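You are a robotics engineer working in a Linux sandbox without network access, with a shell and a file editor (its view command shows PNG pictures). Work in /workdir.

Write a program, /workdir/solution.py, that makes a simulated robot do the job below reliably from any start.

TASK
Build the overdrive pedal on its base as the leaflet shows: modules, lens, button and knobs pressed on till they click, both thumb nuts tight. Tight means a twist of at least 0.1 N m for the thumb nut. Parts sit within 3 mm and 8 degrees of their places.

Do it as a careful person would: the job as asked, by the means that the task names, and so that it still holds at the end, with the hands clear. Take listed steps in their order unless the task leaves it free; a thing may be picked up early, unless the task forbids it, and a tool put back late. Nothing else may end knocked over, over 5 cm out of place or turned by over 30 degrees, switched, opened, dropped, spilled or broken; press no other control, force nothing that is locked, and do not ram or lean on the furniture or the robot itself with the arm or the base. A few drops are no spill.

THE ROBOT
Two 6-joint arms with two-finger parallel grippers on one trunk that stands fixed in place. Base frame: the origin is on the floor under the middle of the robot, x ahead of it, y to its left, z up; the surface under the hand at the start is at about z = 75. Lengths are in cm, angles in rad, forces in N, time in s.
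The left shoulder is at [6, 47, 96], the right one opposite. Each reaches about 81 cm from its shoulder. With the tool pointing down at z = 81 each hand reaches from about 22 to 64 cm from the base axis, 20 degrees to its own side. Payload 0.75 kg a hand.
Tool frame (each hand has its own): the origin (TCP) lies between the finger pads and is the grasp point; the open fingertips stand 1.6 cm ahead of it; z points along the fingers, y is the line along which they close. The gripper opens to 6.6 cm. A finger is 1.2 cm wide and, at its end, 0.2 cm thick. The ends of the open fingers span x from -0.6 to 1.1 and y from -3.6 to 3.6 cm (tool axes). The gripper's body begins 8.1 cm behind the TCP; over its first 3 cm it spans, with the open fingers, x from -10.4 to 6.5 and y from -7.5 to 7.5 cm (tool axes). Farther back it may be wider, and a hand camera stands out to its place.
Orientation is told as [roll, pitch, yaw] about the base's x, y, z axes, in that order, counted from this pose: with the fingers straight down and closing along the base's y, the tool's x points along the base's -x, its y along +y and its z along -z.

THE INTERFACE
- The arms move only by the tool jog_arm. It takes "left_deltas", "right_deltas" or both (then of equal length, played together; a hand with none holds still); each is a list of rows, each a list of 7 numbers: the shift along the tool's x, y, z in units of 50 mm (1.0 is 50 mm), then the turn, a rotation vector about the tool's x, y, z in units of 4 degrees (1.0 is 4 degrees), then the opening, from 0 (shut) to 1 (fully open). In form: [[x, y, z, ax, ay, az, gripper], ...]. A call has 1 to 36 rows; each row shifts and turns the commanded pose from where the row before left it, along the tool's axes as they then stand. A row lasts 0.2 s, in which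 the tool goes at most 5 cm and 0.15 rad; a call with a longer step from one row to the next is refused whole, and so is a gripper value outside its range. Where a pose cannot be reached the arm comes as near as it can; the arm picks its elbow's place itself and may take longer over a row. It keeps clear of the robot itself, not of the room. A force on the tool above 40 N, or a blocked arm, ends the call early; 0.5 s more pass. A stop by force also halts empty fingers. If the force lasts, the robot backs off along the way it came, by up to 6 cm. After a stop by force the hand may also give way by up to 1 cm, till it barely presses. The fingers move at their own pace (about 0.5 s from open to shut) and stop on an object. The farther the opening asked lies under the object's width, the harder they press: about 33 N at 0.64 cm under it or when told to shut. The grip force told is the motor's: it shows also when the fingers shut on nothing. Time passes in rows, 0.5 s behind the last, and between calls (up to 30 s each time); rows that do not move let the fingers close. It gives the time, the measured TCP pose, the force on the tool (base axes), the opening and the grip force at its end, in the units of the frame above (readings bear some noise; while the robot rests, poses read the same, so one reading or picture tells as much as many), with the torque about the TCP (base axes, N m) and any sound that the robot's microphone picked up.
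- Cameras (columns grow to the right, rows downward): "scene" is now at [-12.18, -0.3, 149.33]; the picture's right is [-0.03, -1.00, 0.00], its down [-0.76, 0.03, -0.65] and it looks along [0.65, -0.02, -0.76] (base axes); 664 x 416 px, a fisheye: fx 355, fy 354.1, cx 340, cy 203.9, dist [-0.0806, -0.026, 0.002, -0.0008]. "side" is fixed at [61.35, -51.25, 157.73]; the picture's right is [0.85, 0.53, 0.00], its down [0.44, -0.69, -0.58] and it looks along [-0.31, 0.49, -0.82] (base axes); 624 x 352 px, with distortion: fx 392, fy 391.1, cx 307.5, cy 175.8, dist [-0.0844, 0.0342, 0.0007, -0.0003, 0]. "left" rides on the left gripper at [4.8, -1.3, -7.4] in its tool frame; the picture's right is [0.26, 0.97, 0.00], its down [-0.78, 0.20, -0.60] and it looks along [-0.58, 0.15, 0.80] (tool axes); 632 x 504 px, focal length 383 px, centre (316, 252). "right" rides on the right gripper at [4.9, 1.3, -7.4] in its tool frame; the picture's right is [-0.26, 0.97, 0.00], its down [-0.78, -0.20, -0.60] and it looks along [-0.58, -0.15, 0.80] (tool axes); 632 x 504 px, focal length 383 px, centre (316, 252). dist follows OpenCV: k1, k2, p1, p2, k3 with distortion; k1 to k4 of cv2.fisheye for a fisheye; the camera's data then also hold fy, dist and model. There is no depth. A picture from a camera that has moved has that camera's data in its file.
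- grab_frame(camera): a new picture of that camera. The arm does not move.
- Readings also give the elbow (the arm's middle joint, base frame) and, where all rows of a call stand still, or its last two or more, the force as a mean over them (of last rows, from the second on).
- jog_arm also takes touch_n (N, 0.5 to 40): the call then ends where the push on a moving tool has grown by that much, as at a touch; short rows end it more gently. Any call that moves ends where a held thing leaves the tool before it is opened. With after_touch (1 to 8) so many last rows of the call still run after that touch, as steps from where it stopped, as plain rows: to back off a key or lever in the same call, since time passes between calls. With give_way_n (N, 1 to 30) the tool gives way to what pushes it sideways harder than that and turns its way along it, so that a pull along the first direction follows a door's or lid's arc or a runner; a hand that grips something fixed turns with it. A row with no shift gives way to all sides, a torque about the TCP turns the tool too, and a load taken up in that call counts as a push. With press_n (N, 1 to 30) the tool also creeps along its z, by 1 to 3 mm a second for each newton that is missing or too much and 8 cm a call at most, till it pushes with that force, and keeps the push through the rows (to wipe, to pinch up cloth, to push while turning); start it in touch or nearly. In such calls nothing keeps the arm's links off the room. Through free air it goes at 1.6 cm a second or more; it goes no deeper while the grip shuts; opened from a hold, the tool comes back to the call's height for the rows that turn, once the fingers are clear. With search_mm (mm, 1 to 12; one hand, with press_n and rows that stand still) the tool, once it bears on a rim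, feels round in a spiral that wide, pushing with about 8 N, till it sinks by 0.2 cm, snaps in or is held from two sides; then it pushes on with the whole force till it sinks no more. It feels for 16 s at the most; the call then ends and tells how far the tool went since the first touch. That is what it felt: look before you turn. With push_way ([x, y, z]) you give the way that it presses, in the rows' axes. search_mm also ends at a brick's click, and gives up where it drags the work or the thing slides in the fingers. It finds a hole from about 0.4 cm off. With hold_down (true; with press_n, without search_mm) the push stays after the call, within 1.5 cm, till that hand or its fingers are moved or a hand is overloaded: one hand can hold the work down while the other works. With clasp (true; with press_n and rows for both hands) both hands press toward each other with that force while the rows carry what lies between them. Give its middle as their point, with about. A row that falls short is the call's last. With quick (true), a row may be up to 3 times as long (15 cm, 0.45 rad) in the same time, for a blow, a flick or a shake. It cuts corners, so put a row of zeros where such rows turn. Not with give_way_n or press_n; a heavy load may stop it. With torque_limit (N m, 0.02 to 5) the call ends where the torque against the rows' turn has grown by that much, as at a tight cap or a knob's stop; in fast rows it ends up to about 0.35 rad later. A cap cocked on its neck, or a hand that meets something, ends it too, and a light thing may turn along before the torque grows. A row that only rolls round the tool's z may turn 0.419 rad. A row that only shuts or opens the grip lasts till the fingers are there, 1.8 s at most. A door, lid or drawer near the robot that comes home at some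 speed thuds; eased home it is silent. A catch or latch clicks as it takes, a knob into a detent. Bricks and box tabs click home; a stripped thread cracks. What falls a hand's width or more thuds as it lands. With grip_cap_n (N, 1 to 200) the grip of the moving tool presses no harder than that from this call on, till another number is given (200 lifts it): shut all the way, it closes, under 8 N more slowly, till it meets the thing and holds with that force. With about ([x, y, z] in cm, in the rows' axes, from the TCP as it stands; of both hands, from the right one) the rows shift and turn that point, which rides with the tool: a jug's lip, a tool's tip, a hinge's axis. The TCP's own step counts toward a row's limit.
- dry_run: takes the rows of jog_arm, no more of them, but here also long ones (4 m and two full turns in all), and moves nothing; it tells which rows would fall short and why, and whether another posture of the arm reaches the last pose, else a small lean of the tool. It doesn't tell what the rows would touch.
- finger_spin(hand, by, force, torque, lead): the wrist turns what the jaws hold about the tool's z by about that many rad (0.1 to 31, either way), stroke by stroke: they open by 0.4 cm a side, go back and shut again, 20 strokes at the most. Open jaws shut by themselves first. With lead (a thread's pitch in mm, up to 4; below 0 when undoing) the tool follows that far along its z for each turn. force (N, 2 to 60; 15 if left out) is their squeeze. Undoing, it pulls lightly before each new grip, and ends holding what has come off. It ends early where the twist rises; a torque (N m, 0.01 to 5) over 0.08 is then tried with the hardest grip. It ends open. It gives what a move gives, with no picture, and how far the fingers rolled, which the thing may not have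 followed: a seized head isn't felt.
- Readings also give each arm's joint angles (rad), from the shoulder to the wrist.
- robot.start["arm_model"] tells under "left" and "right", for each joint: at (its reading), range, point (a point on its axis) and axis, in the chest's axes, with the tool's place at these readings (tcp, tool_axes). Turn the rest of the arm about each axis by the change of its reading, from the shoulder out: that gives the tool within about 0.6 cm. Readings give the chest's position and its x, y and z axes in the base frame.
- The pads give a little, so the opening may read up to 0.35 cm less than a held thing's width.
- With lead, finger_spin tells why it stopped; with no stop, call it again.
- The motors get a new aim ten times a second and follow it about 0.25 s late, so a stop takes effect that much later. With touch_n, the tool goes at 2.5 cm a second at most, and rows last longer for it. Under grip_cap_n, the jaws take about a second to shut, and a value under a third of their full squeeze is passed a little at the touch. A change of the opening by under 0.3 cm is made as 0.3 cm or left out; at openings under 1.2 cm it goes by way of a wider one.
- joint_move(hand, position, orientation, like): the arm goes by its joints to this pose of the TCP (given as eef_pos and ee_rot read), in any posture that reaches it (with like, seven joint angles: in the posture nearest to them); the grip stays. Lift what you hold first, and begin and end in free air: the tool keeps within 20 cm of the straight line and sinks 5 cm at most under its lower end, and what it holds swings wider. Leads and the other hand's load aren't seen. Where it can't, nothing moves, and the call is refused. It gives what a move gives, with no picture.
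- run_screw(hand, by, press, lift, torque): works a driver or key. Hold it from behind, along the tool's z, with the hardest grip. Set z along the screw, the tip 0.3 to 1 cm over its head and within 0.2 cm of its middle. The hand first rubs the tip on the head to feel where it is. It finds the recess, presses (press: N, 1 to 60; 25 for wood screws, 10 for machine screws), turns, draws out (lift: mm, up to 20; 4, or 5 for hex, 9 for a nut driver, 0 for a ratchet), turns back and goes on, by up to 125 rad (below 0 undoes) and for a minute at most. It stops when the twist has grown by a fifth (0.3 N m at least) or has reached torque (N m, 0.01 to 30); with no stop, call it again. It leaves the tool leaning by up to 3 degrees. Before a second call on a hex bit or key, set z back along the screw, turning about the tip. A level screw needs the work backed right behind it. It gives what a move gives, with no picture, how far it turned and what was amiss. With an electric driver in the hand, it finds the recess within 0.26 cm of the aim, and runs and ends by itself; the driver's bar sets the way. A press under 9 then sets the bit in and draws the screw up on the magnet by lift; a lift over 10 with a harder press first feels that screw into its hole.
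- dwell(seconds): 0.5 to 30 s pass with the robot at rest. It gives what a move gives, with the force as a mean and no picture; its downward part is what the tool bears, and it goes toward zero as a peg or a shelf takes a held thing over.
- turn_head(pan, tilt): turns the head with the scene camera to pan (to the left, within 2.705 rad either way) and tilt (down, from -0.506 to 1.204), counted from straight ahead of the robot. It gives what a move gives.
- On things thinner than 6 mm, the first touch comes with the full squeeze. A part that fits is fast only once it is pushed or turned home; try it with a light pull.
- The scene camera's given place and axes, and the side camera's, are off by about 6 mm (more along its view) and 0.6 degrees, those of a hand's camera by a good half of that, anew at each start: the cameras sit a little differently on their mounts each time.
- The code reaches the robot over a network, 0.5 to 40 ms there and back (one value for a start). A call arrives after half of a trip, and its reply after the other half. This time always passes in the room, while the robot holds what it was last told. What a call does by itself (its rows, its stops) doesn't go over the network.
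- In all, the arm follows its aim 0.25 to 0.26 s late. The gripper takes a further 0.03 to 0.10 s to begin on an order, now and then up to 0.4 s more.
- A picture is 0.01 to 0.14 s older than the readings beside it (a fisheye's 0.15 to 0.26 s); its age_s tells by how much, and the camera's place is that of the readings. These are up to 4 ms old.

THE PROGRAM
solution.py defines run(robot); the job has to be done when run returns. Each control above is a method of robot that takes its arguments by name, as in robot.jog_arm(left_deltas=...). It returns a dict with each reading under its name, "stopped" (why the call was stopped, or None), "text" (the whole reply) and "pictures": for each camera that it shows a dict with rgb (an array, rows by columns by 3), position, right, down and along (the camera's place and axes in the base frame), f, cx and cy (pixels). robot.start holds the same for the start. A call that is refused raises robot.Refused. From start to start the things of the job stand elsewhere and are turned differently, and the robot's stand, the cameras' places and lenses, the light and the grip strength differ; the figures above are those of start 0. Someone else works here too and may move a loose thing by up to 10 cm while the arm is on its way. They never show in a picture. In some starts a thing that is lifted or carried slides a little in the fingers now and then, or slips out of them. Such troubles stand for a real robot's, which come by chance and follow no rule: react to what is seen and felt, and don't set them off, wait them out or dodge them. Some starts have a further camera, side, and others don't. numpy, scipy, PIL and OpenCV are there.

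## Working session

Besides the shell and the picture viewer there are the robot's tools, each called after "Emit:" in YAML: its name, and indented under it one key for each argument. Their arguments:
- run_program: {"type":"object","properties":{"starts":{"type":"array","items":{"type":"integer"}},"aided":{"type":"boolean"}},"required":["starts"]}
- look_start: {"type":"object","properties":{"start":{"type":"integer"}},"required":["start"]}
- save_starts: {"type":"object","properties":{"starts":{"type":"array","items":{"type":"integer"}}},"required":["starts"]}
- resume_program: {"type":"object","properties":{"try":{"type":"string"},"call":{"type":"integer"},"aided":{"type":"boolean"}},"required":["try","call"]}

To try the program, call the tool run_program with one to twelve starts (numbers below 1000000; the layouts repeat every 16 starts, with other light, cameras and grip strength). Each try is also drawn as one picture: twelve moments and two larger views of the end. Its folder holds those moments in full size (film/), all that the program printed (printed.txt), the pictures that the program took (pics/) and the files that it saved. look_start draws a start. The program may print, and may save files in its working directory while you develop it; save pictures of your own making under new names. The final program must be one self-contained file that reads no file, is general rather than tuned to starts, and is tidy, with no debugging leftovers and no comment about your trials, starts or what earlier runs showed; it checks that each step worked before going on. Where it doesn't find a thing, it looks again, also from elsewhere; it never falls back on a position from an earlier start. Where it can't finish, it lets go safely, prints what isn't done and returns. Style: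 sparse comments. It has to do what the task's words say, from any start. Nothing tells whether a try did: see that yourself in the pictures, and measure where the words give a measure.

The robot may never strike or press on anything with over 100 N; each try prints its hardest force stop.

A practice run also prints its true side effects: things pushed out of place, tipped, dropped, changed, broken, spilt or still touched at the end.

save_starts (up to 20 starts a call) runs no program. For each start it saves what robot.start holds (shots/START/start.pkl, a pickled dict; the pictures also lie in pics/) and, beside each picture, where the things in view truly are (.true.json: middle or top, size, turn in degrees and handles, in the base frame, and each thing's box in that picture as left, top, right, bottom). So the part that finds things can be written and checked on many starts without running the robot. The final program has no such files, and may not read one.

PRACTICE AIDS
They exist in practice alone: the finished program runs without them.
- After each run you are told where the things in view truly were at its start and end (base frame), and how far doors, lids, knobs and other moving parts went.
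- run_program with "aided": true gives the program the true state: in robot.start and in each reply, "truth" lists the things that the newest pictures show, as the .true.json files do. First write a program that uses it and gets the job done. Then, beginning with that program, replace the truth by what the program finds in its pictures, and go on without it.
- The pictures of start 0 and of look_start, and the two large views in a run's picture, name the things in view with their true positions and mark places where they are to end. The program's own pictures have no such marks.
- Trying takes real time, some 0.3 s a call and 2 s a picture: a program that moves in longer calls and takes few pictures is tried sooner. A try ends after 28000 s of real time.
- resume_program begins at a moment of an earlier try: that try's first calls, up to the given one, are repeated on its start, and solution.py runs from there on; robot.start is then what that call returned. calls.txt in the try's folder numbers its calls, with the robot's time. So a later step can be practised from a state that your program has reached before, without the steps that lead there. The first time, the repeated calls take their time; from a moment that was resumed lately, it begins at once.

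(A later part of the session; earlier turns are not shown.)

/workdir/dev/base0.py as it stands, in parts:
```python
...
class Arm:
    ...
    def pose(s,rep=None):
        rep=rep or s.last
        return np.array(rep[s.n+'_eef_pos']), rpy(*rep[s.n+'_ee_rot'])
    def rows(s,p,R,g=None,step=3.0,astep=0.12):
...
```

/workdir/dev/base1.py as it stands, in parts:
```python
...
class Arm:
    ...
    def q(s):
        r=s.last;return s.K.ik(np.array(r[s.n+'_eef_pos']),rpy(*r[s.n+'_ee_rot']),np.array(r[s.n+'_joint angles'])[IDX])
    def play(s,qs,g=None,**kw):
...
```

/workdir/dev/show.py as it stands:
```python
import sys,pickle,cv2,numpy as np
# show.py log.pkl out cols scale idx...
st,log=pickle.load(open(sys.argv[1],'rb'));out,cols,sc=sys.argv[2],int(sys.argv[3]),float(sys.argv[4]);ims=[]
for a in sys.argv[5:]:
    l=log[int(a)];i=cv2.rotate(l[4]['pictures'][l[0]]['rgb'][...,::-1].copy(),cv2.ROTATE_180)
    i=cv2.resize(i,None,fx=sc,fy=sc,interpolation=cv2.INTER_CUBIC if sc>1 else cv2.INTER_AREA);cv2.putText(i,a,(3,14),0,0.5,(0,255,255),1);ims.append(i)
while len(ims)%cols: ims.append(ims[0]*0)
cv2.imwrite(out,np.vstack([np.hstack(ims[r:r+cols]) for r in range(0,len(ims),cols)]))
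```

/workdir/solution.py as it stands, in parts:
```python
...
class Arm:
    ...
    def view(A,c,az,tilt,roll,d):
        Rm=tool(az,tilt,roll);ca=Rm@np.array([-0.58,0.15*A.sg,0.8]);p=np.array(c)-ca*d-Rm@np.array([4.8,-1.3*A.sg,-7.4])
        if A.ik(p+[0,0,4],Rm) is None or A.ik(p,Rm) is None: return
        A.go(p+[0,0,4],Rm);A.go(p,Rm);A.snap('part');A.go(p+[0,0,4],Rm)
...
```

View /tmp/a.png

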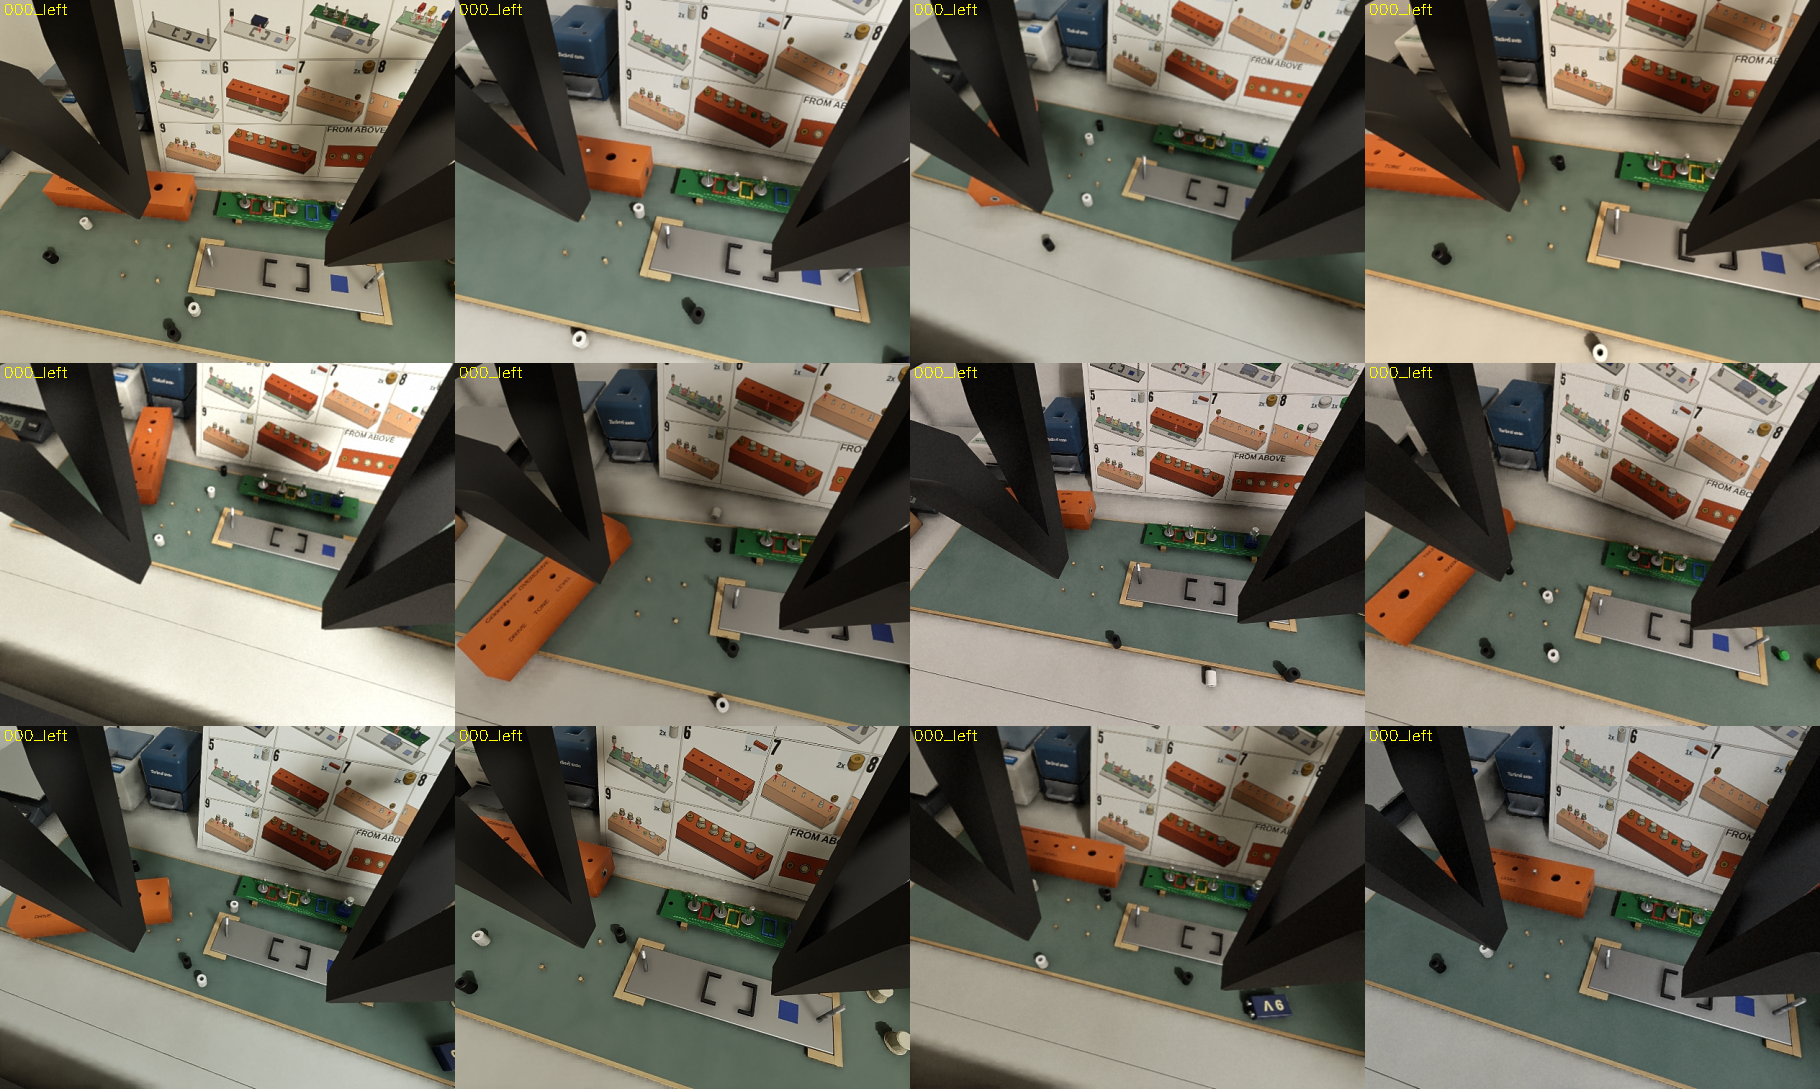

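```bash
mkdir -p /workdir/dev/src && cd /workdir/dev/src && cat > a_geom.py <<'E'
"""Builds the overdrive pedal. Lengths are in cm, angles in rad; poses are 4x4 matrices in the robot's base frame."""
import itertools

import cv2
import numpy as np
from scipy.spatial import ConvexHull

DEG = np.pi / 180
X, Y, Z = np.eye(3)
inv = np.linalg.inv
norm = np.linalg.norm


# ---------------------------------------------------------------- geometry

def unit(v):
    return v / (norm(v, axis=-1, keepdims=True) + 1e-12)


def wrap(angle, period=2 * np.pi):
    return (angle + period / 2) % period - period / 2


def shift(*p):
    T = np.eye(4)
    T[:3, 3] = p
    return T


def turn(v):
    T = np.eye(4)
    T[:3, :3] = cv2.Rodrigues(np.asarray(v, float))[0]
    return T


def twist(x):
    T = turn(x[3:])
    T[:3, 3] = x[:3]
    return T


def untwist(T):
    v = np.array([T[2, 1] - T[1, 2], T[0, 2] - T[2, 0], T[1, 0] - T[0, 1]]) / 2
    sin, cos = norm(v), (T[0, 0] + T[1, 1] + T[2, 2] - 1) / 2
    if sin < 1e-4 and cos < 0:
        return np.r_[T[:3, 3], cv2.Rodrigues(T[:3, :3].copy())[0].ravel()]
    return np.r_[T[:3, 3], v * (np.arctan2(sin, cos) / sin if sin > 1e-9 else 1)]


def nudge(T, x):
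    """Shifts a pose and turns it about its own origin, both along the outer axes."""
    out = turn(x[3:]) @ T
    out[:3, 3] = T[:3, 3] + x[:3]
    return out


def gap(A, B):
    """The nudge that takes A to B."""
    return np.r_[B[:3, 3] - A[:3, 3], untwist(B @ inv(A))[3:]]


def apply(T, points):
    return points @ T[:3, :3].T + T[:3, 3]


def axes_pose(position, axes):
    u, _, v = np.linalg.svd(np.array(axes, float).T)
    T = shift(*position)
    T[:3, :3] = u @ v
    return T


def lean(T):
    return np.arccos(np.clip(T[2, 2], -1, 1))


def heading(T):
    return np.arctan2(T[1, 0], T[0, 0])


def slope(function, x, step=1e-5):
    y = function(x)
    return y, np.stack([(function(x + step * e) - y) / step for e in np.eye(len(x))], -1)


class Shape:
    """A union of convex solids, with points along the edges that a camera can see."""

    def __init__(self, step=0.15):
        self.step = step
        self.corners, self.faces, self.tubes, self.rows = [], [], [], []
        self.packed = None

    def _solid(self, corners):
        hull = ConvexHull(corners)
        _, first = np.unique(hull.equations.round(4) + 0.0, axis=0, return_index=True)
        self.corners.append(corners)
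        self.faces.append(hull.equations[first])
        return hull

    def _edge(self, points, along, n1, n2, bevel, weight):
        row = np.zeros((len(points), 14))
        row[:, :3], row[:, 3:6], row[:, 6:9], row[:, 9:12], row[:, 12:] = points, along, n1, n2, (bevel, weight)
        self.rows.append(row)

    def _spaced(self, length):
        n = int(length / self.step + 0.637)
        return (np.arange(n)[:, None] + 0.5) / max(n, 1)

    def block(self, corners, bevel=0.0, weight=1.0):
        corners = np.array(corners, float)
        hull = self._solid(corners)
        for i, near in enumerate(hull.neighbors):
            for j in near[near > i]:
                n1, n2 = hull.equations[i, :3], hull.equations[j, :3]
                if n1 @ n2 < 0.995:
                    a, b = corners[np.intersect1d(hull.simplices[i], hull.simplices[j])]
                    self._edge(a + self._spaced(norm(b - a)) * (b - a), unit(b - a), n1, n2, bevel, weight)
        return self

    def box(self, xs, ys, zs, bevel=0.0, weight=1.0):
        return self.block(list(itertools.product(xs, ys, zs)), bevel, weight)

    def _circle(self, radius):
        a = np.arange(max(12, int(2 * np.pi * radius / min(self.step, 0.15) / 4 + 0.637) * 4))
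        a = (a + 0.5) * 2 * np.pi / len(a)
        return np.c_[np.cos(a), np.sin(a), 0 * a], np.c_[-np.sin(a), np.cos(a), 0 * a]

    def lathe(self, x, y, profile, bevel=0.0, weight=1.0):
        """A convex solid of revolution; the profile lists (radius, z) from the bottom up."""
        a = np.arange(12) * np.pi / 6
        self._solid(np.array([[x + r * np.cos(b), y + r * np.sin(b), z] for r, z in profile for b in a]))
        normals = [(0, -1)] + [unit(np.array([z1 - z0, r0 - r1]))
                               for (r0, z0), (r1, z1) in zip(profile, profile[1:])] + [(0, 1)]
        for (r, z), below, above in zip(profile, normals, normals[1:]):
            out, along = self._circle(r)
            self._edge(out * r + (x, y, z), along, out * below[0] + Z * below[1], out * above[0] + Z * above[1],
                       bevel, weight)
        for (r0, z0), (r1, z1) in zip(profile, profile[1:]):
            self.tubes.append((x, y, r0, z0, r1, z1, weight))
        return self

    def hole(self, x, y, z, radius, up=1):
        out, along = self._circle(radius)
        self._edge(out * radius + (x, y, z), along, Z * up, Z * up, 0, 1)
        return self

    def pack(self):
        if self.packed is None:
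            self.packed = np.vstack(self.rows)
            self.points = np.vstack([self.packed[:, :3]] + [
                [(x, y, z0)] + self._spaced(z1 - z0) * (0, 0, z1 - z0) + r * min(r0, r1)
                for x, y, r0, z0, r1, z1, _ in self.tubes for r in (X, Y, -X, -Y)])
            self.low = np.array([c.min(0) for c in self.corners])
            self.high = np.array([c.max(0) for c in self.corners])
            self.middle = (self.low.min(0) + self.high.max(0)) / 2
            self.radius = max(norm(c - self.middle, axis=1).max() for c in self.corners)
        return self

    def outline(self, eye):
        """Edge points, their directions, outward directions (zero for creases) and weights, as seen from eye."""
        E = self.pack().packed
        P, along, n1, n2, bevel = E[:, :3], E[:, 3:6], E[:, 6:9], E[:, 9:12], E[:, 12:13]
        ray = unit(eye - P)
        f1, f2 = (n1 * ray).sum(1), (n2 * ray).sum(1)
        rim = (f1 > 0.08) != (f2 > 0.08)
        middle = unit(n1 + n2)
        across = unit(np.cross(along, ray))
        across *= np.sign((across * middle).sum(1))[:, None]
        out = np.where(rim[:, None], across, middle)
        P = P + bevel * (out - (n1 + n2) / (1 + (n1 * n2).sum(1))[:, None])
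        sharp = np.where((n1 * n2).sum(1) > 0.999, 1, np.where(bevel[:, 0] > 0.015, 0.15, 0.4))
        weight = E[:, 13] * (np.maximum(f1, f2) > 0.08) * np.where(rim, 1, sharp)
        parts = [(P, along, out * rim[:, None], weight)]
        for x, y, r0, z0, r1, z1, w in self.tubes:
            t = self._spaced(z1 - z0)
            away = eye - (x, y, z0)
            cos = (r0 + (r1 - r0) / (z1 - z0) * away[2]) / (np.hypot(*away[:2]) + 1e-9)
            for side in (-1, 1):
                a = np.arctan2(away[1], away[0]) + side * np.arccos(np.clip(cos, -1, 1))
                radial = np.array([np.cos(a), np.sin(a), 0])
                line = radial * (r1 - r0) + Z * (z1 - z0)
                parts.append((radial * r0 + (x, y, z0) + t * line, 0 * t + unit(line), 0 * t + radial,
                              0 * t[:, 0] + w * (abs(cos) < 0.97)))
        return [np.concatenate(p) for p in zip(*parts)]

    def hides(self, eye, points, grow=0.0, spare=0.1):
        """Which points lie behind this shape, as seen from eye."""
        self.pack()
        hidden = np.zeros(len(points), bool)
        length = norm(points - eye, axis=1)
        ray = (points - eye) / length[:, None]
        for faces, low, high in zip(self.faces, self.low, self.high):
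            centre = (low + high) / 2 - eye
            near = np.flatnonzero(centre @ centre - (ray @ centre) ** 2 < (norm(high - low) / 2 + grow) ** 2)
            if len(near):
                rate = ray[near] @ faces[:, :3].T + 1e-12
                t = (grow - faces[:, 3] - faces[:, :3] @ eye) / rate
                enter = np.where(rate < 0, t, 0).max(1)
                leave = np.where(rate > 0, t, np.inf).min(1)
                hidden[near] |= np.maximum(enter, 0) + 0.02 < np.minimum(leave, length[near] - spare)
        return hidden

    def distance(self, points, limit=2.0):
        """A lower bound of the least distance from the points to this shape; below zero inside."""
        self.pack()
        points = points[((points > self.low.min(0) - limit) & (points < self.high.max(0) + limit)).all(1)]
        for faces, low, high in zip(self.faces, self.low, self.high):
            if not len(points):
                break
            outside = norm(np.maximum(np.maximum(low - points, points - high), 0), axis=1)
            near = outside < max(limit, 1e-6)
            if near.any():
                d = (points[near] @ faces[:, :3].T + faces[:, 3]).max(1)
                limit = min(limit, np.where(d > 0, np.maximum(d, outside[near]), d).min())
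        return limit
E
cat > c_vision.py <<'E'


# ---------------------------------------------------------------- fitting shapes to pictures

def sample(image, uv):
    uv = uv.astype(np.float32)
    return cv2.remap(image, uv[..., 0], uv[..., 1], cv2.INTER_LINEAR, borderMode=cv2.BORDER_REPLICATE)


class View:
    """A picture with its camera's pose, and the shapes (in the camera's frame) that may hide things in it."""

    def __init__(self, picture, pose, screens=(), zoom=1.0):
        self.rgb, self.pose, self.screens = picture["rgb"], pose, list(screens)
        self.f, self.centre = picture["f"] * zoom, np.array([picture["cx"], picture["cy"]]) - 0.5
        self.size = np.array(self.rgb.shape[1::-1])
        self.smooth = cv2.GaussianBlur(self.rgb.astype(np.float32), (0, 0), 0.6)

    def pixel(self, points):
        return points[..., :2] / np.maximum(points[..., 2:], 0.5) * self.f + self.centre

    def ray(self, uv):
        return self.pose[:3, :3] @ unit(np.r_[(uv - self.centre) / self.f, 1])

    def on_plane(self, uv, z):
        ray = self.ray(uv)
        return self.pose[:3, 3] + ray * (z - self.pose[2, 3]) / min(ray[2], -0.02)

    def shows(self, points, others=(), border=5):
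        """Which points (camera frame) are inside the picture and not hidden."""
        uv = self.pixel(points)
        seen = (points[:, 2] > 2) & ((uv > border) & (uv < self.size - 1 - border)).all(1)
        for shape, T, grow in self.screens + list(others):
            if seen.any():
                back = inv(T)
                seen[seen] = ~shape.hides(back[:3, 3], apply(back, points[seen]), grow)
        return seen


class Trace:
    """The visible edge points of a shape in one view, and the picture's edges near them."""

    def __init__(self, view, shape, T, others=()):
        self.view, self.shape = view, shape
        P, along, out, weight = shape.outline(inv(T)[:3, 3])
        index = np.flatnonzero(weight > 0)
        self.share = view.shows(apply(T, P[index]), [(shape, T, 0)] + list(others))
        self.index = index = index[self.share]
        self.points = P[index]
        self.uv = view.pixel(apply(T, self.points))
        run = (view.pixel(apply(T, self.points + 0.01 * along[index])) - self.uv) * 100
        self.along = unit(run)
        self.normal = self.along[:, ::-1] * (1, -1)
        outward = ((view.pixel(apply(T, self.points + 0.01 * out[index])) - self.uv) * self.normal).sum(1)
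        self.normal[outward < 0] *= -1
        self.rim = abs(outward) > 1e-9
        self.weight = weight[index] * np.minimum(1, norm(run, axis=1) * min(shape.step, 0.15) / 3)

    def search(self, reach, keep=5):
        """Finds the strongest colour steps across each edge point, within reach pixels."""
        s = np.arange(-reach - 1, reach + 1.1, 0.5)
        line = self.uv[:, None] + s[:, None] * self.normal[:, None]
        if not len(line):
            self.offset = self.strength = np.zeros((0, keep))
            return self
        colour = sum(sample(self.view.smooth, line + k * self.along[:, None]) for k in (-1, 0, 1)) / 3
        step = norm(colour[:, 2:] - colour[:, :-2], axis=2)
        level = colour[:, 1:-1].mean(2)
        a, b, c = step[:, :-2], step[:, 1:-1], step[:, 2:]
        contrast = b / (2.5 + 0.05 * level[:, 1:-1])
        strength = np.where((b > a) & (b >= c), contrast ** 2 / (1 + contrast ** 2) * (1 + 0.25 * np.log1p(contrast)), 0)
        offset = s[2:-2] + 0.25 * (a - c) / np.minimum(a - 2 * b + c, -1e-6) * (strength > 0)
        best = np.argsort(-strength * np.exp(-0.5 * (offset / reach) ** 2), axis=1)[:, :keep]
        self.offset, self.strength = np.take_along_axis(offset, best, 1), np.take_along_axis(strength, best, 1)
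        return self

    def pull(self, T, width):
        """The misfit in pixels, its slope for a twist of the shape, and how far each point is trusted."""
        Q = apply(T, self.points)
        at = ((self.view.pixel(Q) - self.uv) * self.normal).sum(1)
        miss = self.offset - at[:, None]
        belief = self.strength ** 2 / (1 + (miss / width) ** 2) ** 2
        best = belief.argmax(1)[:, None]
        miss = np.take_along_axis(miss, best, 1)[:, 0]
        trust = np.take_along_axis(np.minimum(self.strength, 1), best, 1)[:, 0] / (1 + (miss / width) ** 2) ** 2
        g = np.c_[self.normal, -(self.normal * Q[:, :2]).sum(1) / Q[:, 2]] * self.view.f / Q[:, 2:] @ T[:3, :3]
        return miss, np.c_[g, np.cross(self.points, g)], trust

    def support(self, T):
        """The share of the visible edges that the picture bears out."""
        return (self.pull(T, 1.5)[2] * self.weight).sum() / (self.weight.sum() + 3)


class Fit:
    """Moves shapes until their edges lie on those of the pictures.

    terms lists (view, shape); place(x) gives each shape's pose in its camera's frame; x has the prior spread sigma.
    """

    def __init__(self, terms, place, sigma, reach=(6, 3), x=None):
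        sigma = np.asarray(sigma, float)
        x = np.zeros(len(sigma)) if x is None else x
        for width in reach:
            poses = place(x)
            self.traces = [Trace(view, shape, T, [(s, U, 0) for (v, s), U in zip(terms, poses) if v is view and U is not T])
                           .search(width) for (view, shape), T in zip(terms, poses)]
            backs = [inv(T) for T in poses]
            chain = slope(lambda y: np.array([untwist(B @ T) for B, T in zip(backs, place(y))]), x)[1]
            for soft in np.geomspace(max(width * 0.6, 1), max(width * 0.2, 0.8), 6):
                self.info, push = np.zeros((len(x), len(x))), -x / sigma ** 2
                for trace, T, C in zip(self.traces, place(x), chain):
                    miss, J, trust = trace.pull(T, soft)
                    weighted = J.T * (trace.weight * trust / (0.4 + 0.35 * soft) ** 2)
                    self.info += C.T @ weighted @ J @ C
                    push += C.T @ weighted @ miss
                self.cov = inv(self.info + np.diag(sigma ** -2.0))
                x = x + self.cov @ push
        self.x, self.poses = x, place(x)
        self.support = [trace.support(T) for trace, T in zip(self.traces, self.poses)]
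        self.seen = [trace.weight.sum() for trace in self.traces]
E
cd /workdir && cat > /tmp/z.py <<'E'
import pickle,cv2,numpy as np
st,log=pickle.load(open('runs/009_start0/log.pkl','rb'))
def crop(i,x0,y0,x1,y1,s):
    l=log[i];im=cv2.rotate(l[4]['pictures'][l[0]]['rgb'][...,::-1].copy(),cv2.ROTATE_180)[y0:y1,x0:x1]
    return cv2.resize(im,None,fx=s,fy=s,interpolation=cv2.INTER_CUBIC)
a=crop(33,220,60,540,280,3);b=crop(29,0,190,320,410,3);c=crop(29,312,190,632,410,3);d=crop(27,200,284,520,504,3)
cv2.imwrite('/tmp/a.png',np.vstack([np.hstack([a,d]),np.hstack([b,crop(29,312,284,632,504,3)])]))
E
python /tmp/z.py
```

```text
(no output)
```

View /tmp/a.png

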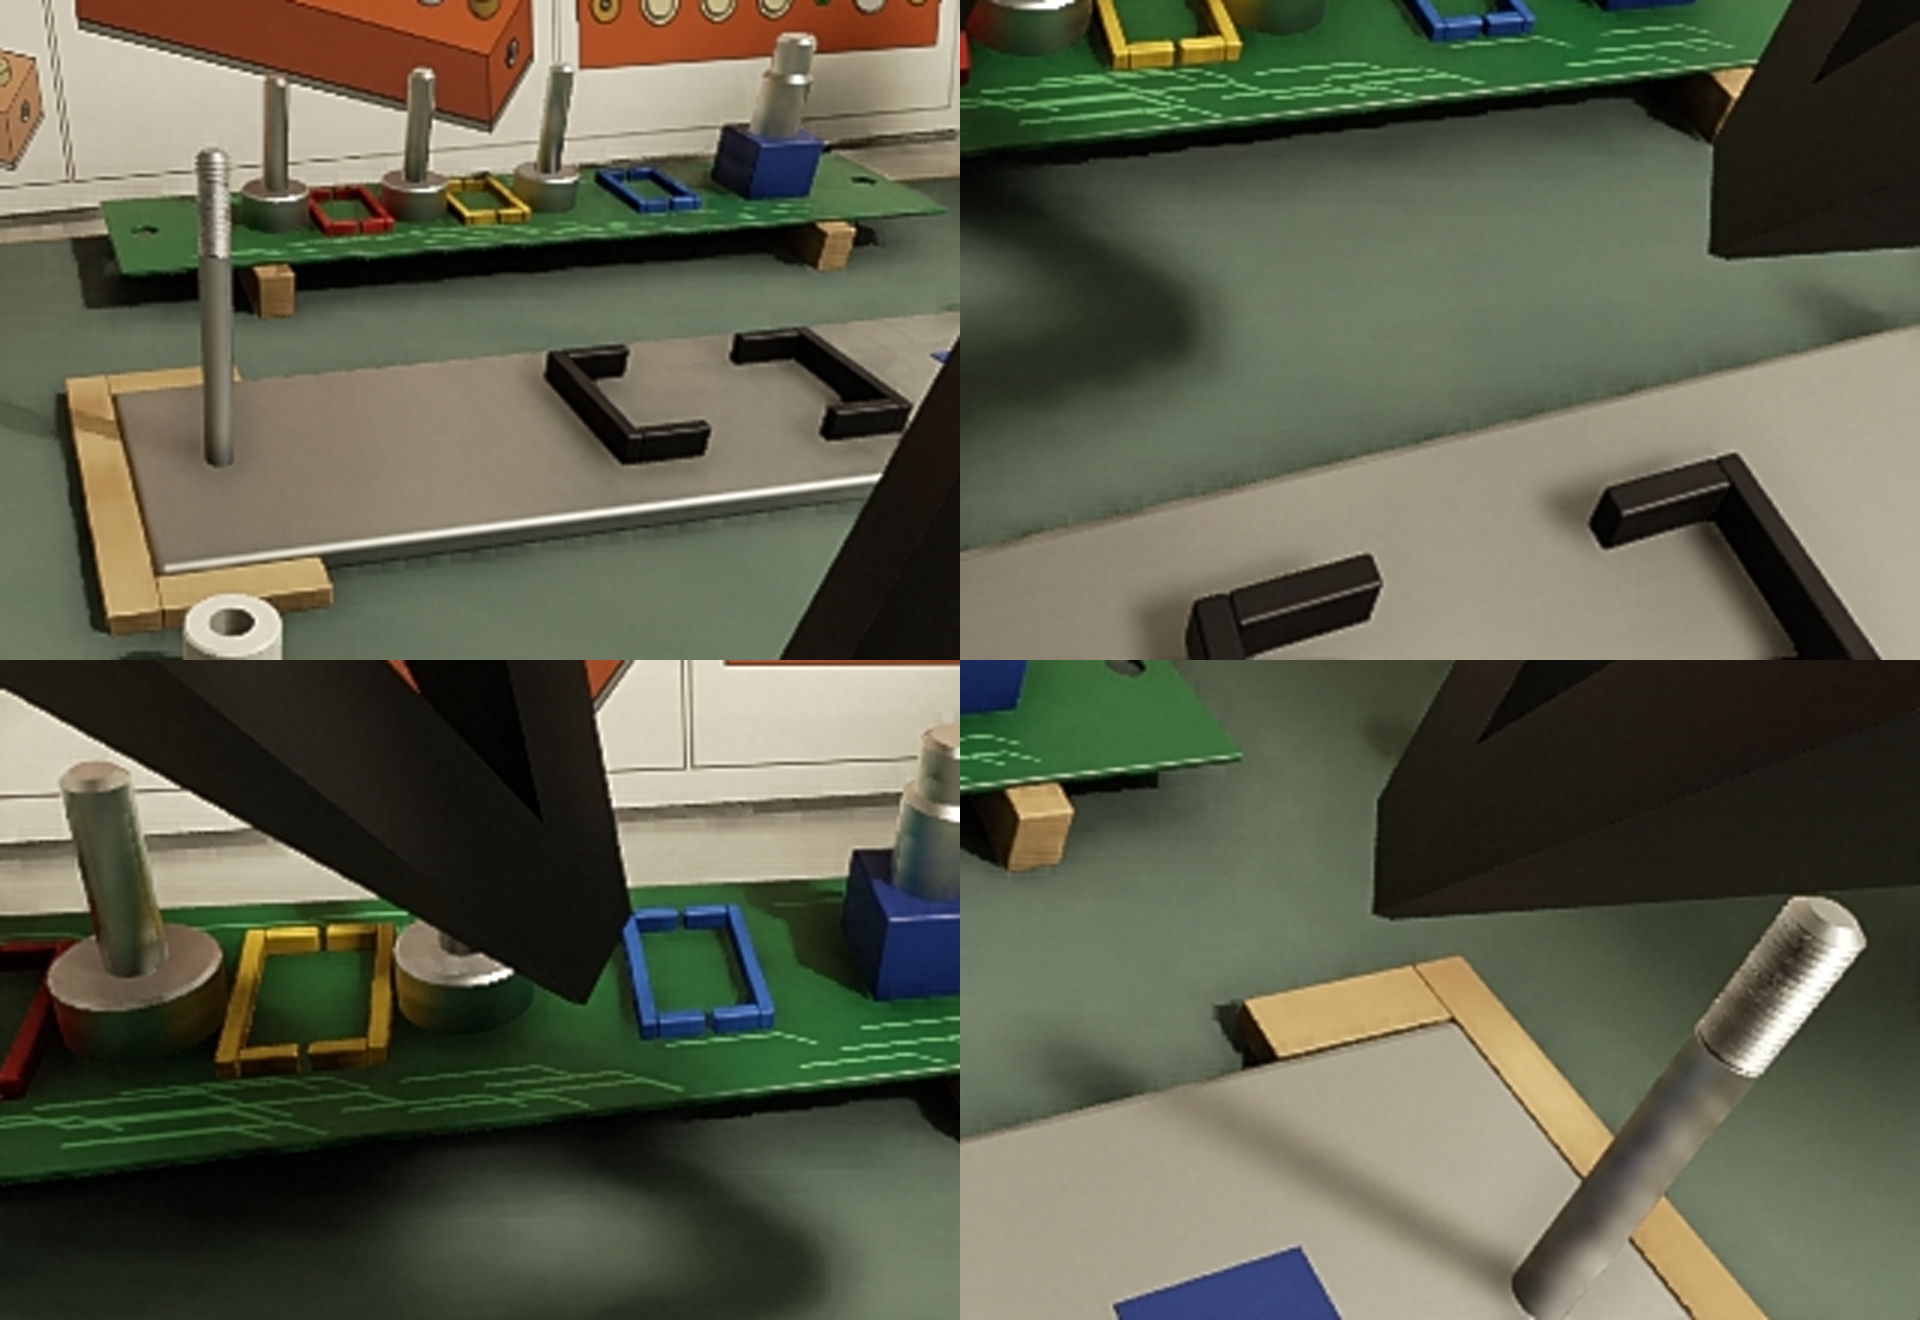

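```bash
cd /workdir && cat > dev/lib.py <<'E'
import glob,pickle,os
_d=os.path.dirname(__file__)
for _f in sorted(glob.glob(_d+'/src/*.py')): exec(compile(open(_f).read(),_f,'exec'))
np.set_printoptions(precision=3,suppress=True,linewidth=220)
def rpy_(r): return turn(Z*r[2])@turn(Y*r[1])@turn(X*r[0])@np.diag([-1.,1,-1,1])
def toolpose(r,h): return shift(*r[h+'_eef_pos'])@rpy_(r[h+'_ee_rot'])
def campose(p): return axes_pose(p['position'],[p['right'],p['down'],p['along']])
def draw(view,items,s=2,box=None,rot=True):
    "items: (shape,T cam frame)"
    im=cv2.resize(view.rgb[...,::-1],None,fx=s,fy=s,interpolation=cv2.INTER_CUBIC)
    for sh,T in items:
        t=Trace(view,sh,T,[(a,b,0) for a,b in items if b is not T]).search(3)
        if not len(t.uv): continue
        tr=t.pull(T,1.5)[2]
        for u,w in zip((t.uv+.5)*s-.5,tr): cv2.circle(im,tuple(int(v*16) for v in u),10 if s<3 else 16,(0,255,0) if w>0.35 else (255,0,255),-1,cv2.LINE_AA,4)
    if box is not None:
        b=[int(v*s) for v in box];pad=cv2.copyMakeBorder(im,1000,1000,1000,1000,0);im=pad[b[1]+1000:b[1]+1000+int((box[3]-box[1])*s),b[0]+1000:b[0]+1000+int((box[2]-box[0])*s)]
    return cv2.rotate(im,cv2.ROTATE_180) if rot else im
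def mont(ims,cols,out='/tmp/a.png'):
    h=max(i.shape[0] for i in ims);w=max(i.shape[1] for i in ims)
    ims=[cv2.copyMakeBorder(i,0,h-i.shape[0],0,w-i.shape[1],0) for i in ims]
    while len(ims)%cols: ims.append(ims[0]*0)
    cv2.imwrite(out,np.vstack([np.hstack(ims[r:r+cols]) for r in range(0,len(ims),cols)]))
def label(im,t): im=np.ascontiguousarray(im);cv2.putText(im,str(t),(3,14),0,0.5,(0,255,255),1);return im
E
cat > /tmp/z.py <<'E'
import sys;sys.path.insert(0,'dev')
from lib import *
st,log=pickle.load(open('runs/004_start0/log.pkl','rb'))
ims=[]
for i in [29,30,32,35,65,66,68,71]:
    h=log[i][0];r=log[i][3];p=log[i][4]['pictures'][h]
    print(i,r[h+'_grip_width'],untwist(inv(toolpose(r,h))@campose(p)))
    im=(255*(p['rgb'][...,::-1]/255.)**0.5).astype(np.uint8)
    ims.append(label(cv2.resize(cv2.rotate(im,cv2.ROTATE_180),None,fx=.75,fy=.75),i))
mont(ims,4)
E
python /tmp/z.py
```

```text
29 6.59 [ 4.892 -1.368 -7.401 -0.546 -0.418  1.265]
30 5.3 [ 4.901 -1.355 -7.376 -0.545 -0.417  1.264]
32 2.59 [ 4.921 -1.355 -7.386 -0.545 -0.417  1.264]
35 0.0 [ 4.893 -1.359 -7.369 -0.544 -0.416  1.264]
65 6.59 [ 4.894  1.306 -7.359 -0.449 -0.581  1.759]
66 5.3 [ 4.885  1.237 -7.336 -0.447 -0.583  1.759]
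68 2.59 [ 4.88   1.252 -7.352 -0.446 -0.583  1.759]
71 0.0 [ 4.878  1.26  -7.352 -0.446 -0.582  1.759]
```

View /tmp/a.png

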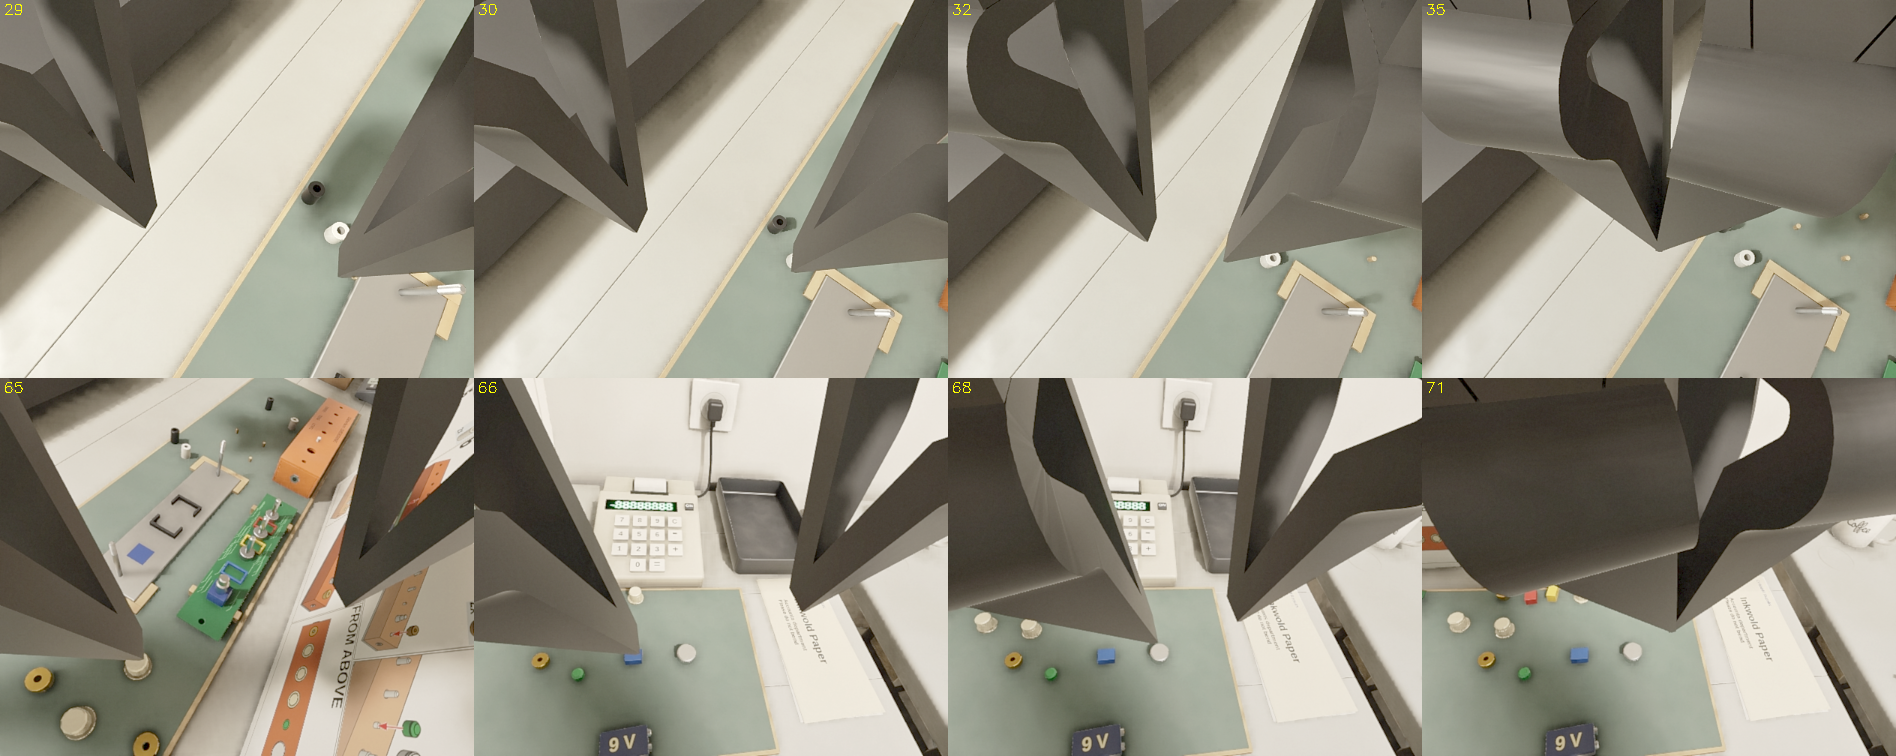

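```bash
cd /workdir
cat > dev/dimfit.py <<'E'
from lib import *
def dimfit(build,dims,sig,groups,rounds=(12,8,5,3,2,2),verbose=True):
    """build(dims)->dict name->Shape; groups: list of dict(terms=[(view,name)],place,sigma,x). Schur over group params."""
    keys=list(sig);d0=dict(dims);dims=dict(dims)
    for reach in rounds:
        S=build(dims);Sd=[build({**dims,k:dims[k]+1e-3}) if k!='zoom' else S for k in keys]
        H=np.diag([sig[k]**-2. for k in keys]);b=np.array([(d0[k]-dims[k])/sig[k]**2 for k in keys]);sup=[]
        for g in groups:
            for v,n in g['terms']: v.f=383*dims.get('zoom',1)
            F=Fit([(v,S[n]) for v,n in g['terms']],g['place'],g['sigma'],(reach,),g.get('x'));g['x']=F.x;g['fit']=F;sup+=F.support
            backs=[inv(T) for T in F.poses]
            chain=slope(lambda y:np.array([untwist(B@T) for B,T in zip(backs,g['place'](y))]),F.x)[1]
            n=len(F.x);A=np.zeros((n+len(keys),)*2);r=np.zeros(n+len(keys));A[:n,:n]=np.diag(np.array(g['sigma'])**-2.);r[:n]=-F.x/np.array(g['sigma'])**2
            for (v,nm),t,T,C in zip(g['terms'],F.traces,F.poses,chain):
                if not len(t.uv): continue
                miss,J,trust=t.pull(T,max(.8,reach*.35));eye=inv(T)[:3,3];P0=S[nm].outline(eye)[0];Jd=np.zeros((len(miss),len(keys)))
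                for i,k in enumerate(keys):
                    if k=='zoom': Jd[:,i]=((t.uv-v.centre)*t.normal).sum(1);continue
                    P1=Sd[i][nm].outline(eye)[0]
                    if len(P1)!=len(P0): continue
                    dP=(P1-P0)[t.index]/1e-3
                    if abs(dP).max()>20:
                        from scipy.spatial import cKDTree
                        dP=(P1[cKDTree(P1).query(P0[t.index])[1]]-P0[t.index])/1e-3;dP[abs(dP).max(1)>20]=0
                    Jd[:,i]=(J[:,:3]*dP).sum(1)
                JJ=np.c_[J@C,Jd];W=JJ.T*(t.weight*trust/.5);A+=W@JJ;r+=W@miss
            K=A[n:,:n]@inv(A[:n,:n]);H+=A[n:,n:]-K@A[:n,n:];b+=r[n:]-K@r[:n]
        st=inv(H)@b
        for k,s in zip(keys,st): dims[k]+=s
        if verbose: print(reach,'support',np.mean(sup).round(3),'step',abs(st).max().round(3))
    sd=np.sqrt(np.diag(inv(H)))
    print(' '.join(f'{k}={dims[k]:.3f}' +(f'(±{s:.2f})' if s>.012 else '') for k,s in zip(keys,sd)))
    return dims
E
cat > /tmp/z.py <<'E'
import sys;sys.path.insert(0,'dev')
from dimfit import *
def build(d):
    out={}
    for s in(1,-1):
        zr=-2.0
        c=[(d['xa'],0,1.6),(d['xb'],0,1.6),(d['xa'],d['t'],1.6),(d['xb'],d['t'],1.6),(d['ia'],0,zr),(d['ib'],0,zr),(d['oa'],d['o'],zr),(d['ob'],d['o'],zr)]
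        out[s]=Shape().block(np.array(c)*[1,s,1]+[0,s*d['gap'],0])
    return out
dims=dict(xa=-.25,xb=.95,t=.1,ia=-1.5,ib=2.2,oa=-1.5,ob=2.2,o=1.3,gap=0)
groups=[]
def grp(items,h):
    vs=[(View(p,None),w) for p,w,_ in items];M=np.mean([m for _,_,m in items],0)
    M=twist(M)
    groups.append(dict(terms=[(v,s) for v,w in vs for s in(1,-1)],place=lambda x:[inv(nudge(M,x))@shift(0,s*w/2,0) for v,w in vs for s in(1,-1)],sigma=[.3]*3+[.007]*3))
for run in('runs/004_start0','runs/004_start2'):
    st,log=pickle.load(open(run+'/log.pkl','rb'))
    for h,ii in(('left',[20,29,30,31,32]),('right',[56,65,66,67,68])):
        grp([(log[i][4]['pictures'][h],log[i][3][h+'_grip_width'],untwist(inv(toolpose(log[i][3],h))@campose(log[i][4]['pictures'][h]))) for i in ii],h)
S=build(dims);g=groups[1]
mont([draw(v,[(S[s],T) for s,T in zip((1,-1),g['place'](np.zeros(6))[2*i:2*i+2])],1) for i,(v,_) in enumerate(g['terms'][::2])][1:4],3)
pickle.dump(0,open('/tmp/x','wb'))
E
python /tmp/z.py
```

```text
(no output)
```

View /tmp/a.png

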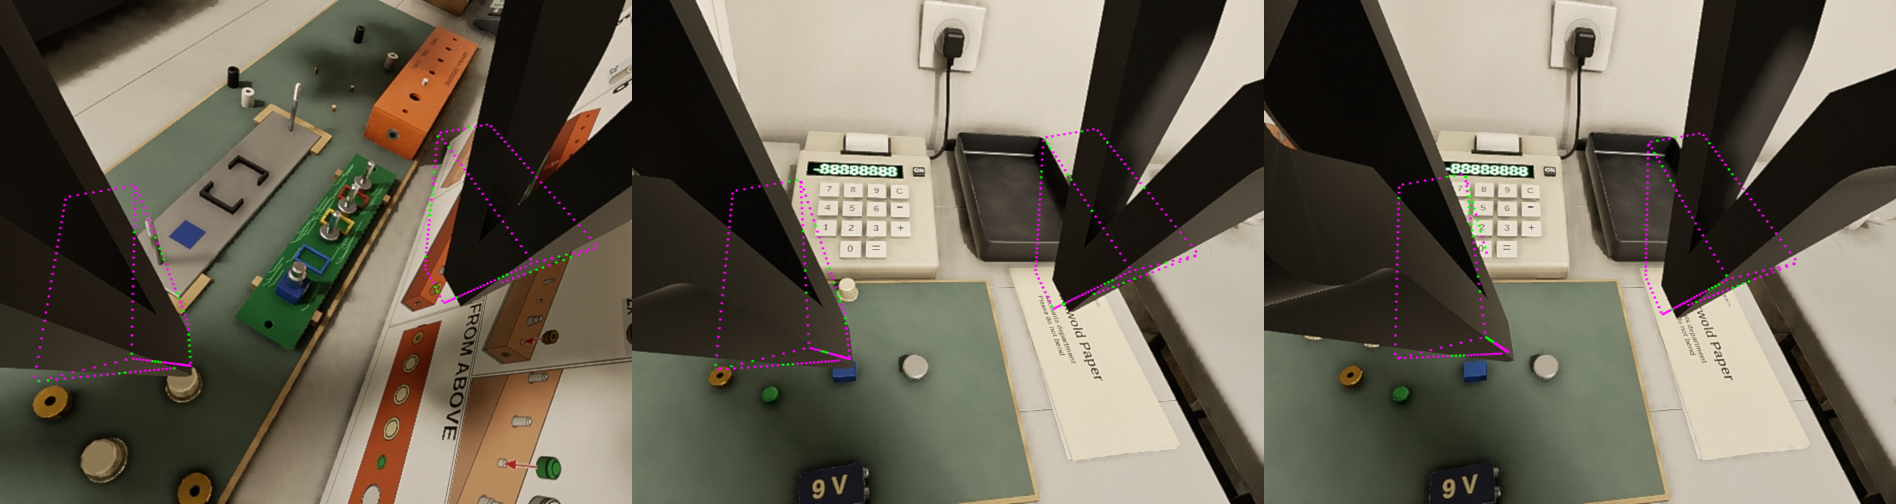

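```bash
cd /workdir && cat > dev/fit_finger.py <<'E'
from dimfit import *
def build(d):
    out={}
    for s in(1,-1):
        zr=-2.5
        c=[(d['xa'],0,d['za']),(d['xb'],0,d['zb']),(d['xa'],d['t'],d['za']),(d['xb'],d['t'],d['zb']),(d['ia'],d['iy'],zr),(d['ib'],d['iy'],zr),(d['ia'],d['o'],zr),(d['ib'],d['o'],zr)]
        out[s]=S=Shape().block(np.array(c)*[1,s,1]+[0,s*d['gap'],0])
        S.rows=[r for r in S.rows if len(r) and r[:,2].max()>zr+.01]
        S.rows.sort(key=lambda r:tuple(r[:,:3].mean(0).round(0)))
    return out
dims=dict(xa=-.25,xb=.95,za=1.6,zb=1.6,t=.05,ia=-1.5,ib=2.3,o=1.5,gap=0,iy=.4)
groups=[]
def grp(items,h):
    vs=[(View(p,None),w) for p,w,_ in items];M=twist(np.mean([m for _,_,m in items],0))
    groups.append(dict(terms=[(v,s) for v,w in vs for s in(1,-1)],place=lambda x:[inv(nudge(M,x))@shift(0,s*w/2,0) for v,w in vs for s in(1,-1)],sigma=[.3]*3+[.007]*3))
for run in('runs/004_start0','runs/004_start2'):
    st,log=pickle.load(open(run+'/log.pkl','rb'))
    for h,ii in(('left',[20,29,30,31,32]),('right',[56,65,66,67,68])):
        grp([(log[i][4]['pictures'][h],log[i][3][h+'_grip_width'],untwist(inv(toolpose(log[i][3],h))@campose(log[i][4]['pictures'][h]))) for i in ii],h)
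for s in range(16):
    st=pickle.load(open(f'shots/{s}/start.pkl','rb'))
    for h in('left','right'): grp([(st['pictures'][h],st[h+'_grip_width'],untwist(inv(toolpose(st,h))@campose(st['pictures'][h])))],h)
sig=dict(xa=.3,xb=.3,za=.2,zb=.2,ia=.5,ib=.5,o=.5,gap=.2,iy=.4)
dims=dimfit(build,dims,sig,groups,(30,24,20,14,10,8,5,4,3,3,3))
X_=np.array([g['x'] for g in groups]);print(X_[:6]);print(X_.mean(0),X_.std(0));print(np.sqrt(np.diag(groups[1]['fit'].cov)),np.sqrt(np.diag(groups[8]['fit'].cov)))
S=build(dims);ims=[]
for g in groups[1:3]:
    ims+=[draw(v,[(S[s],T) for s,T in zip((1,-1),g['place'](g['x'])[2*i:2*i+2])],1) for i,(v,_) in enumerate(g['terms'][::2])][1::1][::1][:4:1][::1][0:4][::1][:3]
mont(ims,3)
E
time python dev/fit_finger.py
```

```text
30 support 0.323 step 0.353
24 support 0.433 step 0.284
20 support 0.519 step 0.229
14 support 0.542 step 0.194
10 support 0.563 step 0.517
8 support 0.433 step 0.143
5 support 0.456 step 0.048
4 support 0.476 step 0.042
3 support 0.488 step 0.019
3 support 0.495 step 0.265
3 support 0.502 step 0.072
xa=-0.000(±0.05) xb=0.981(±0.05) za=1.536(±0.05) zb=1.206(±0.05) ia=-1.451(±0.05) ib=2.013(±0.05) o=0.479 gap=-0.000 iy=0.405
[[ 0.106  0.293  0.097  0.004 -0.013 -0.004]
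 [-0.276  0.154  0.531  0.001 -0.013  0.003]
 [ 0.027  0.03   0.568  0.001 -0.014 -0.009]
 [-0.43   0.647  0.617  0.016 -0.003  0.067]
 [ 0.111  0.243 -0.227 -0.    -0.007 -0.002]
 [-0.279  0.09   0.259 -0.005 -0.014 -0.005]]
[ 0.018  0.05   0.088  0.    -0.005  0.002] [0.226 0.168 0.436 0.004 0.006 0.012]
[0.01  0.012 0.011 0.001 0.002 0.001] [0.025 0.036 0.023 0.003 0.003 0.003]
real	0m5.060s
user	0m4.759s
sys	0m0.432s
```

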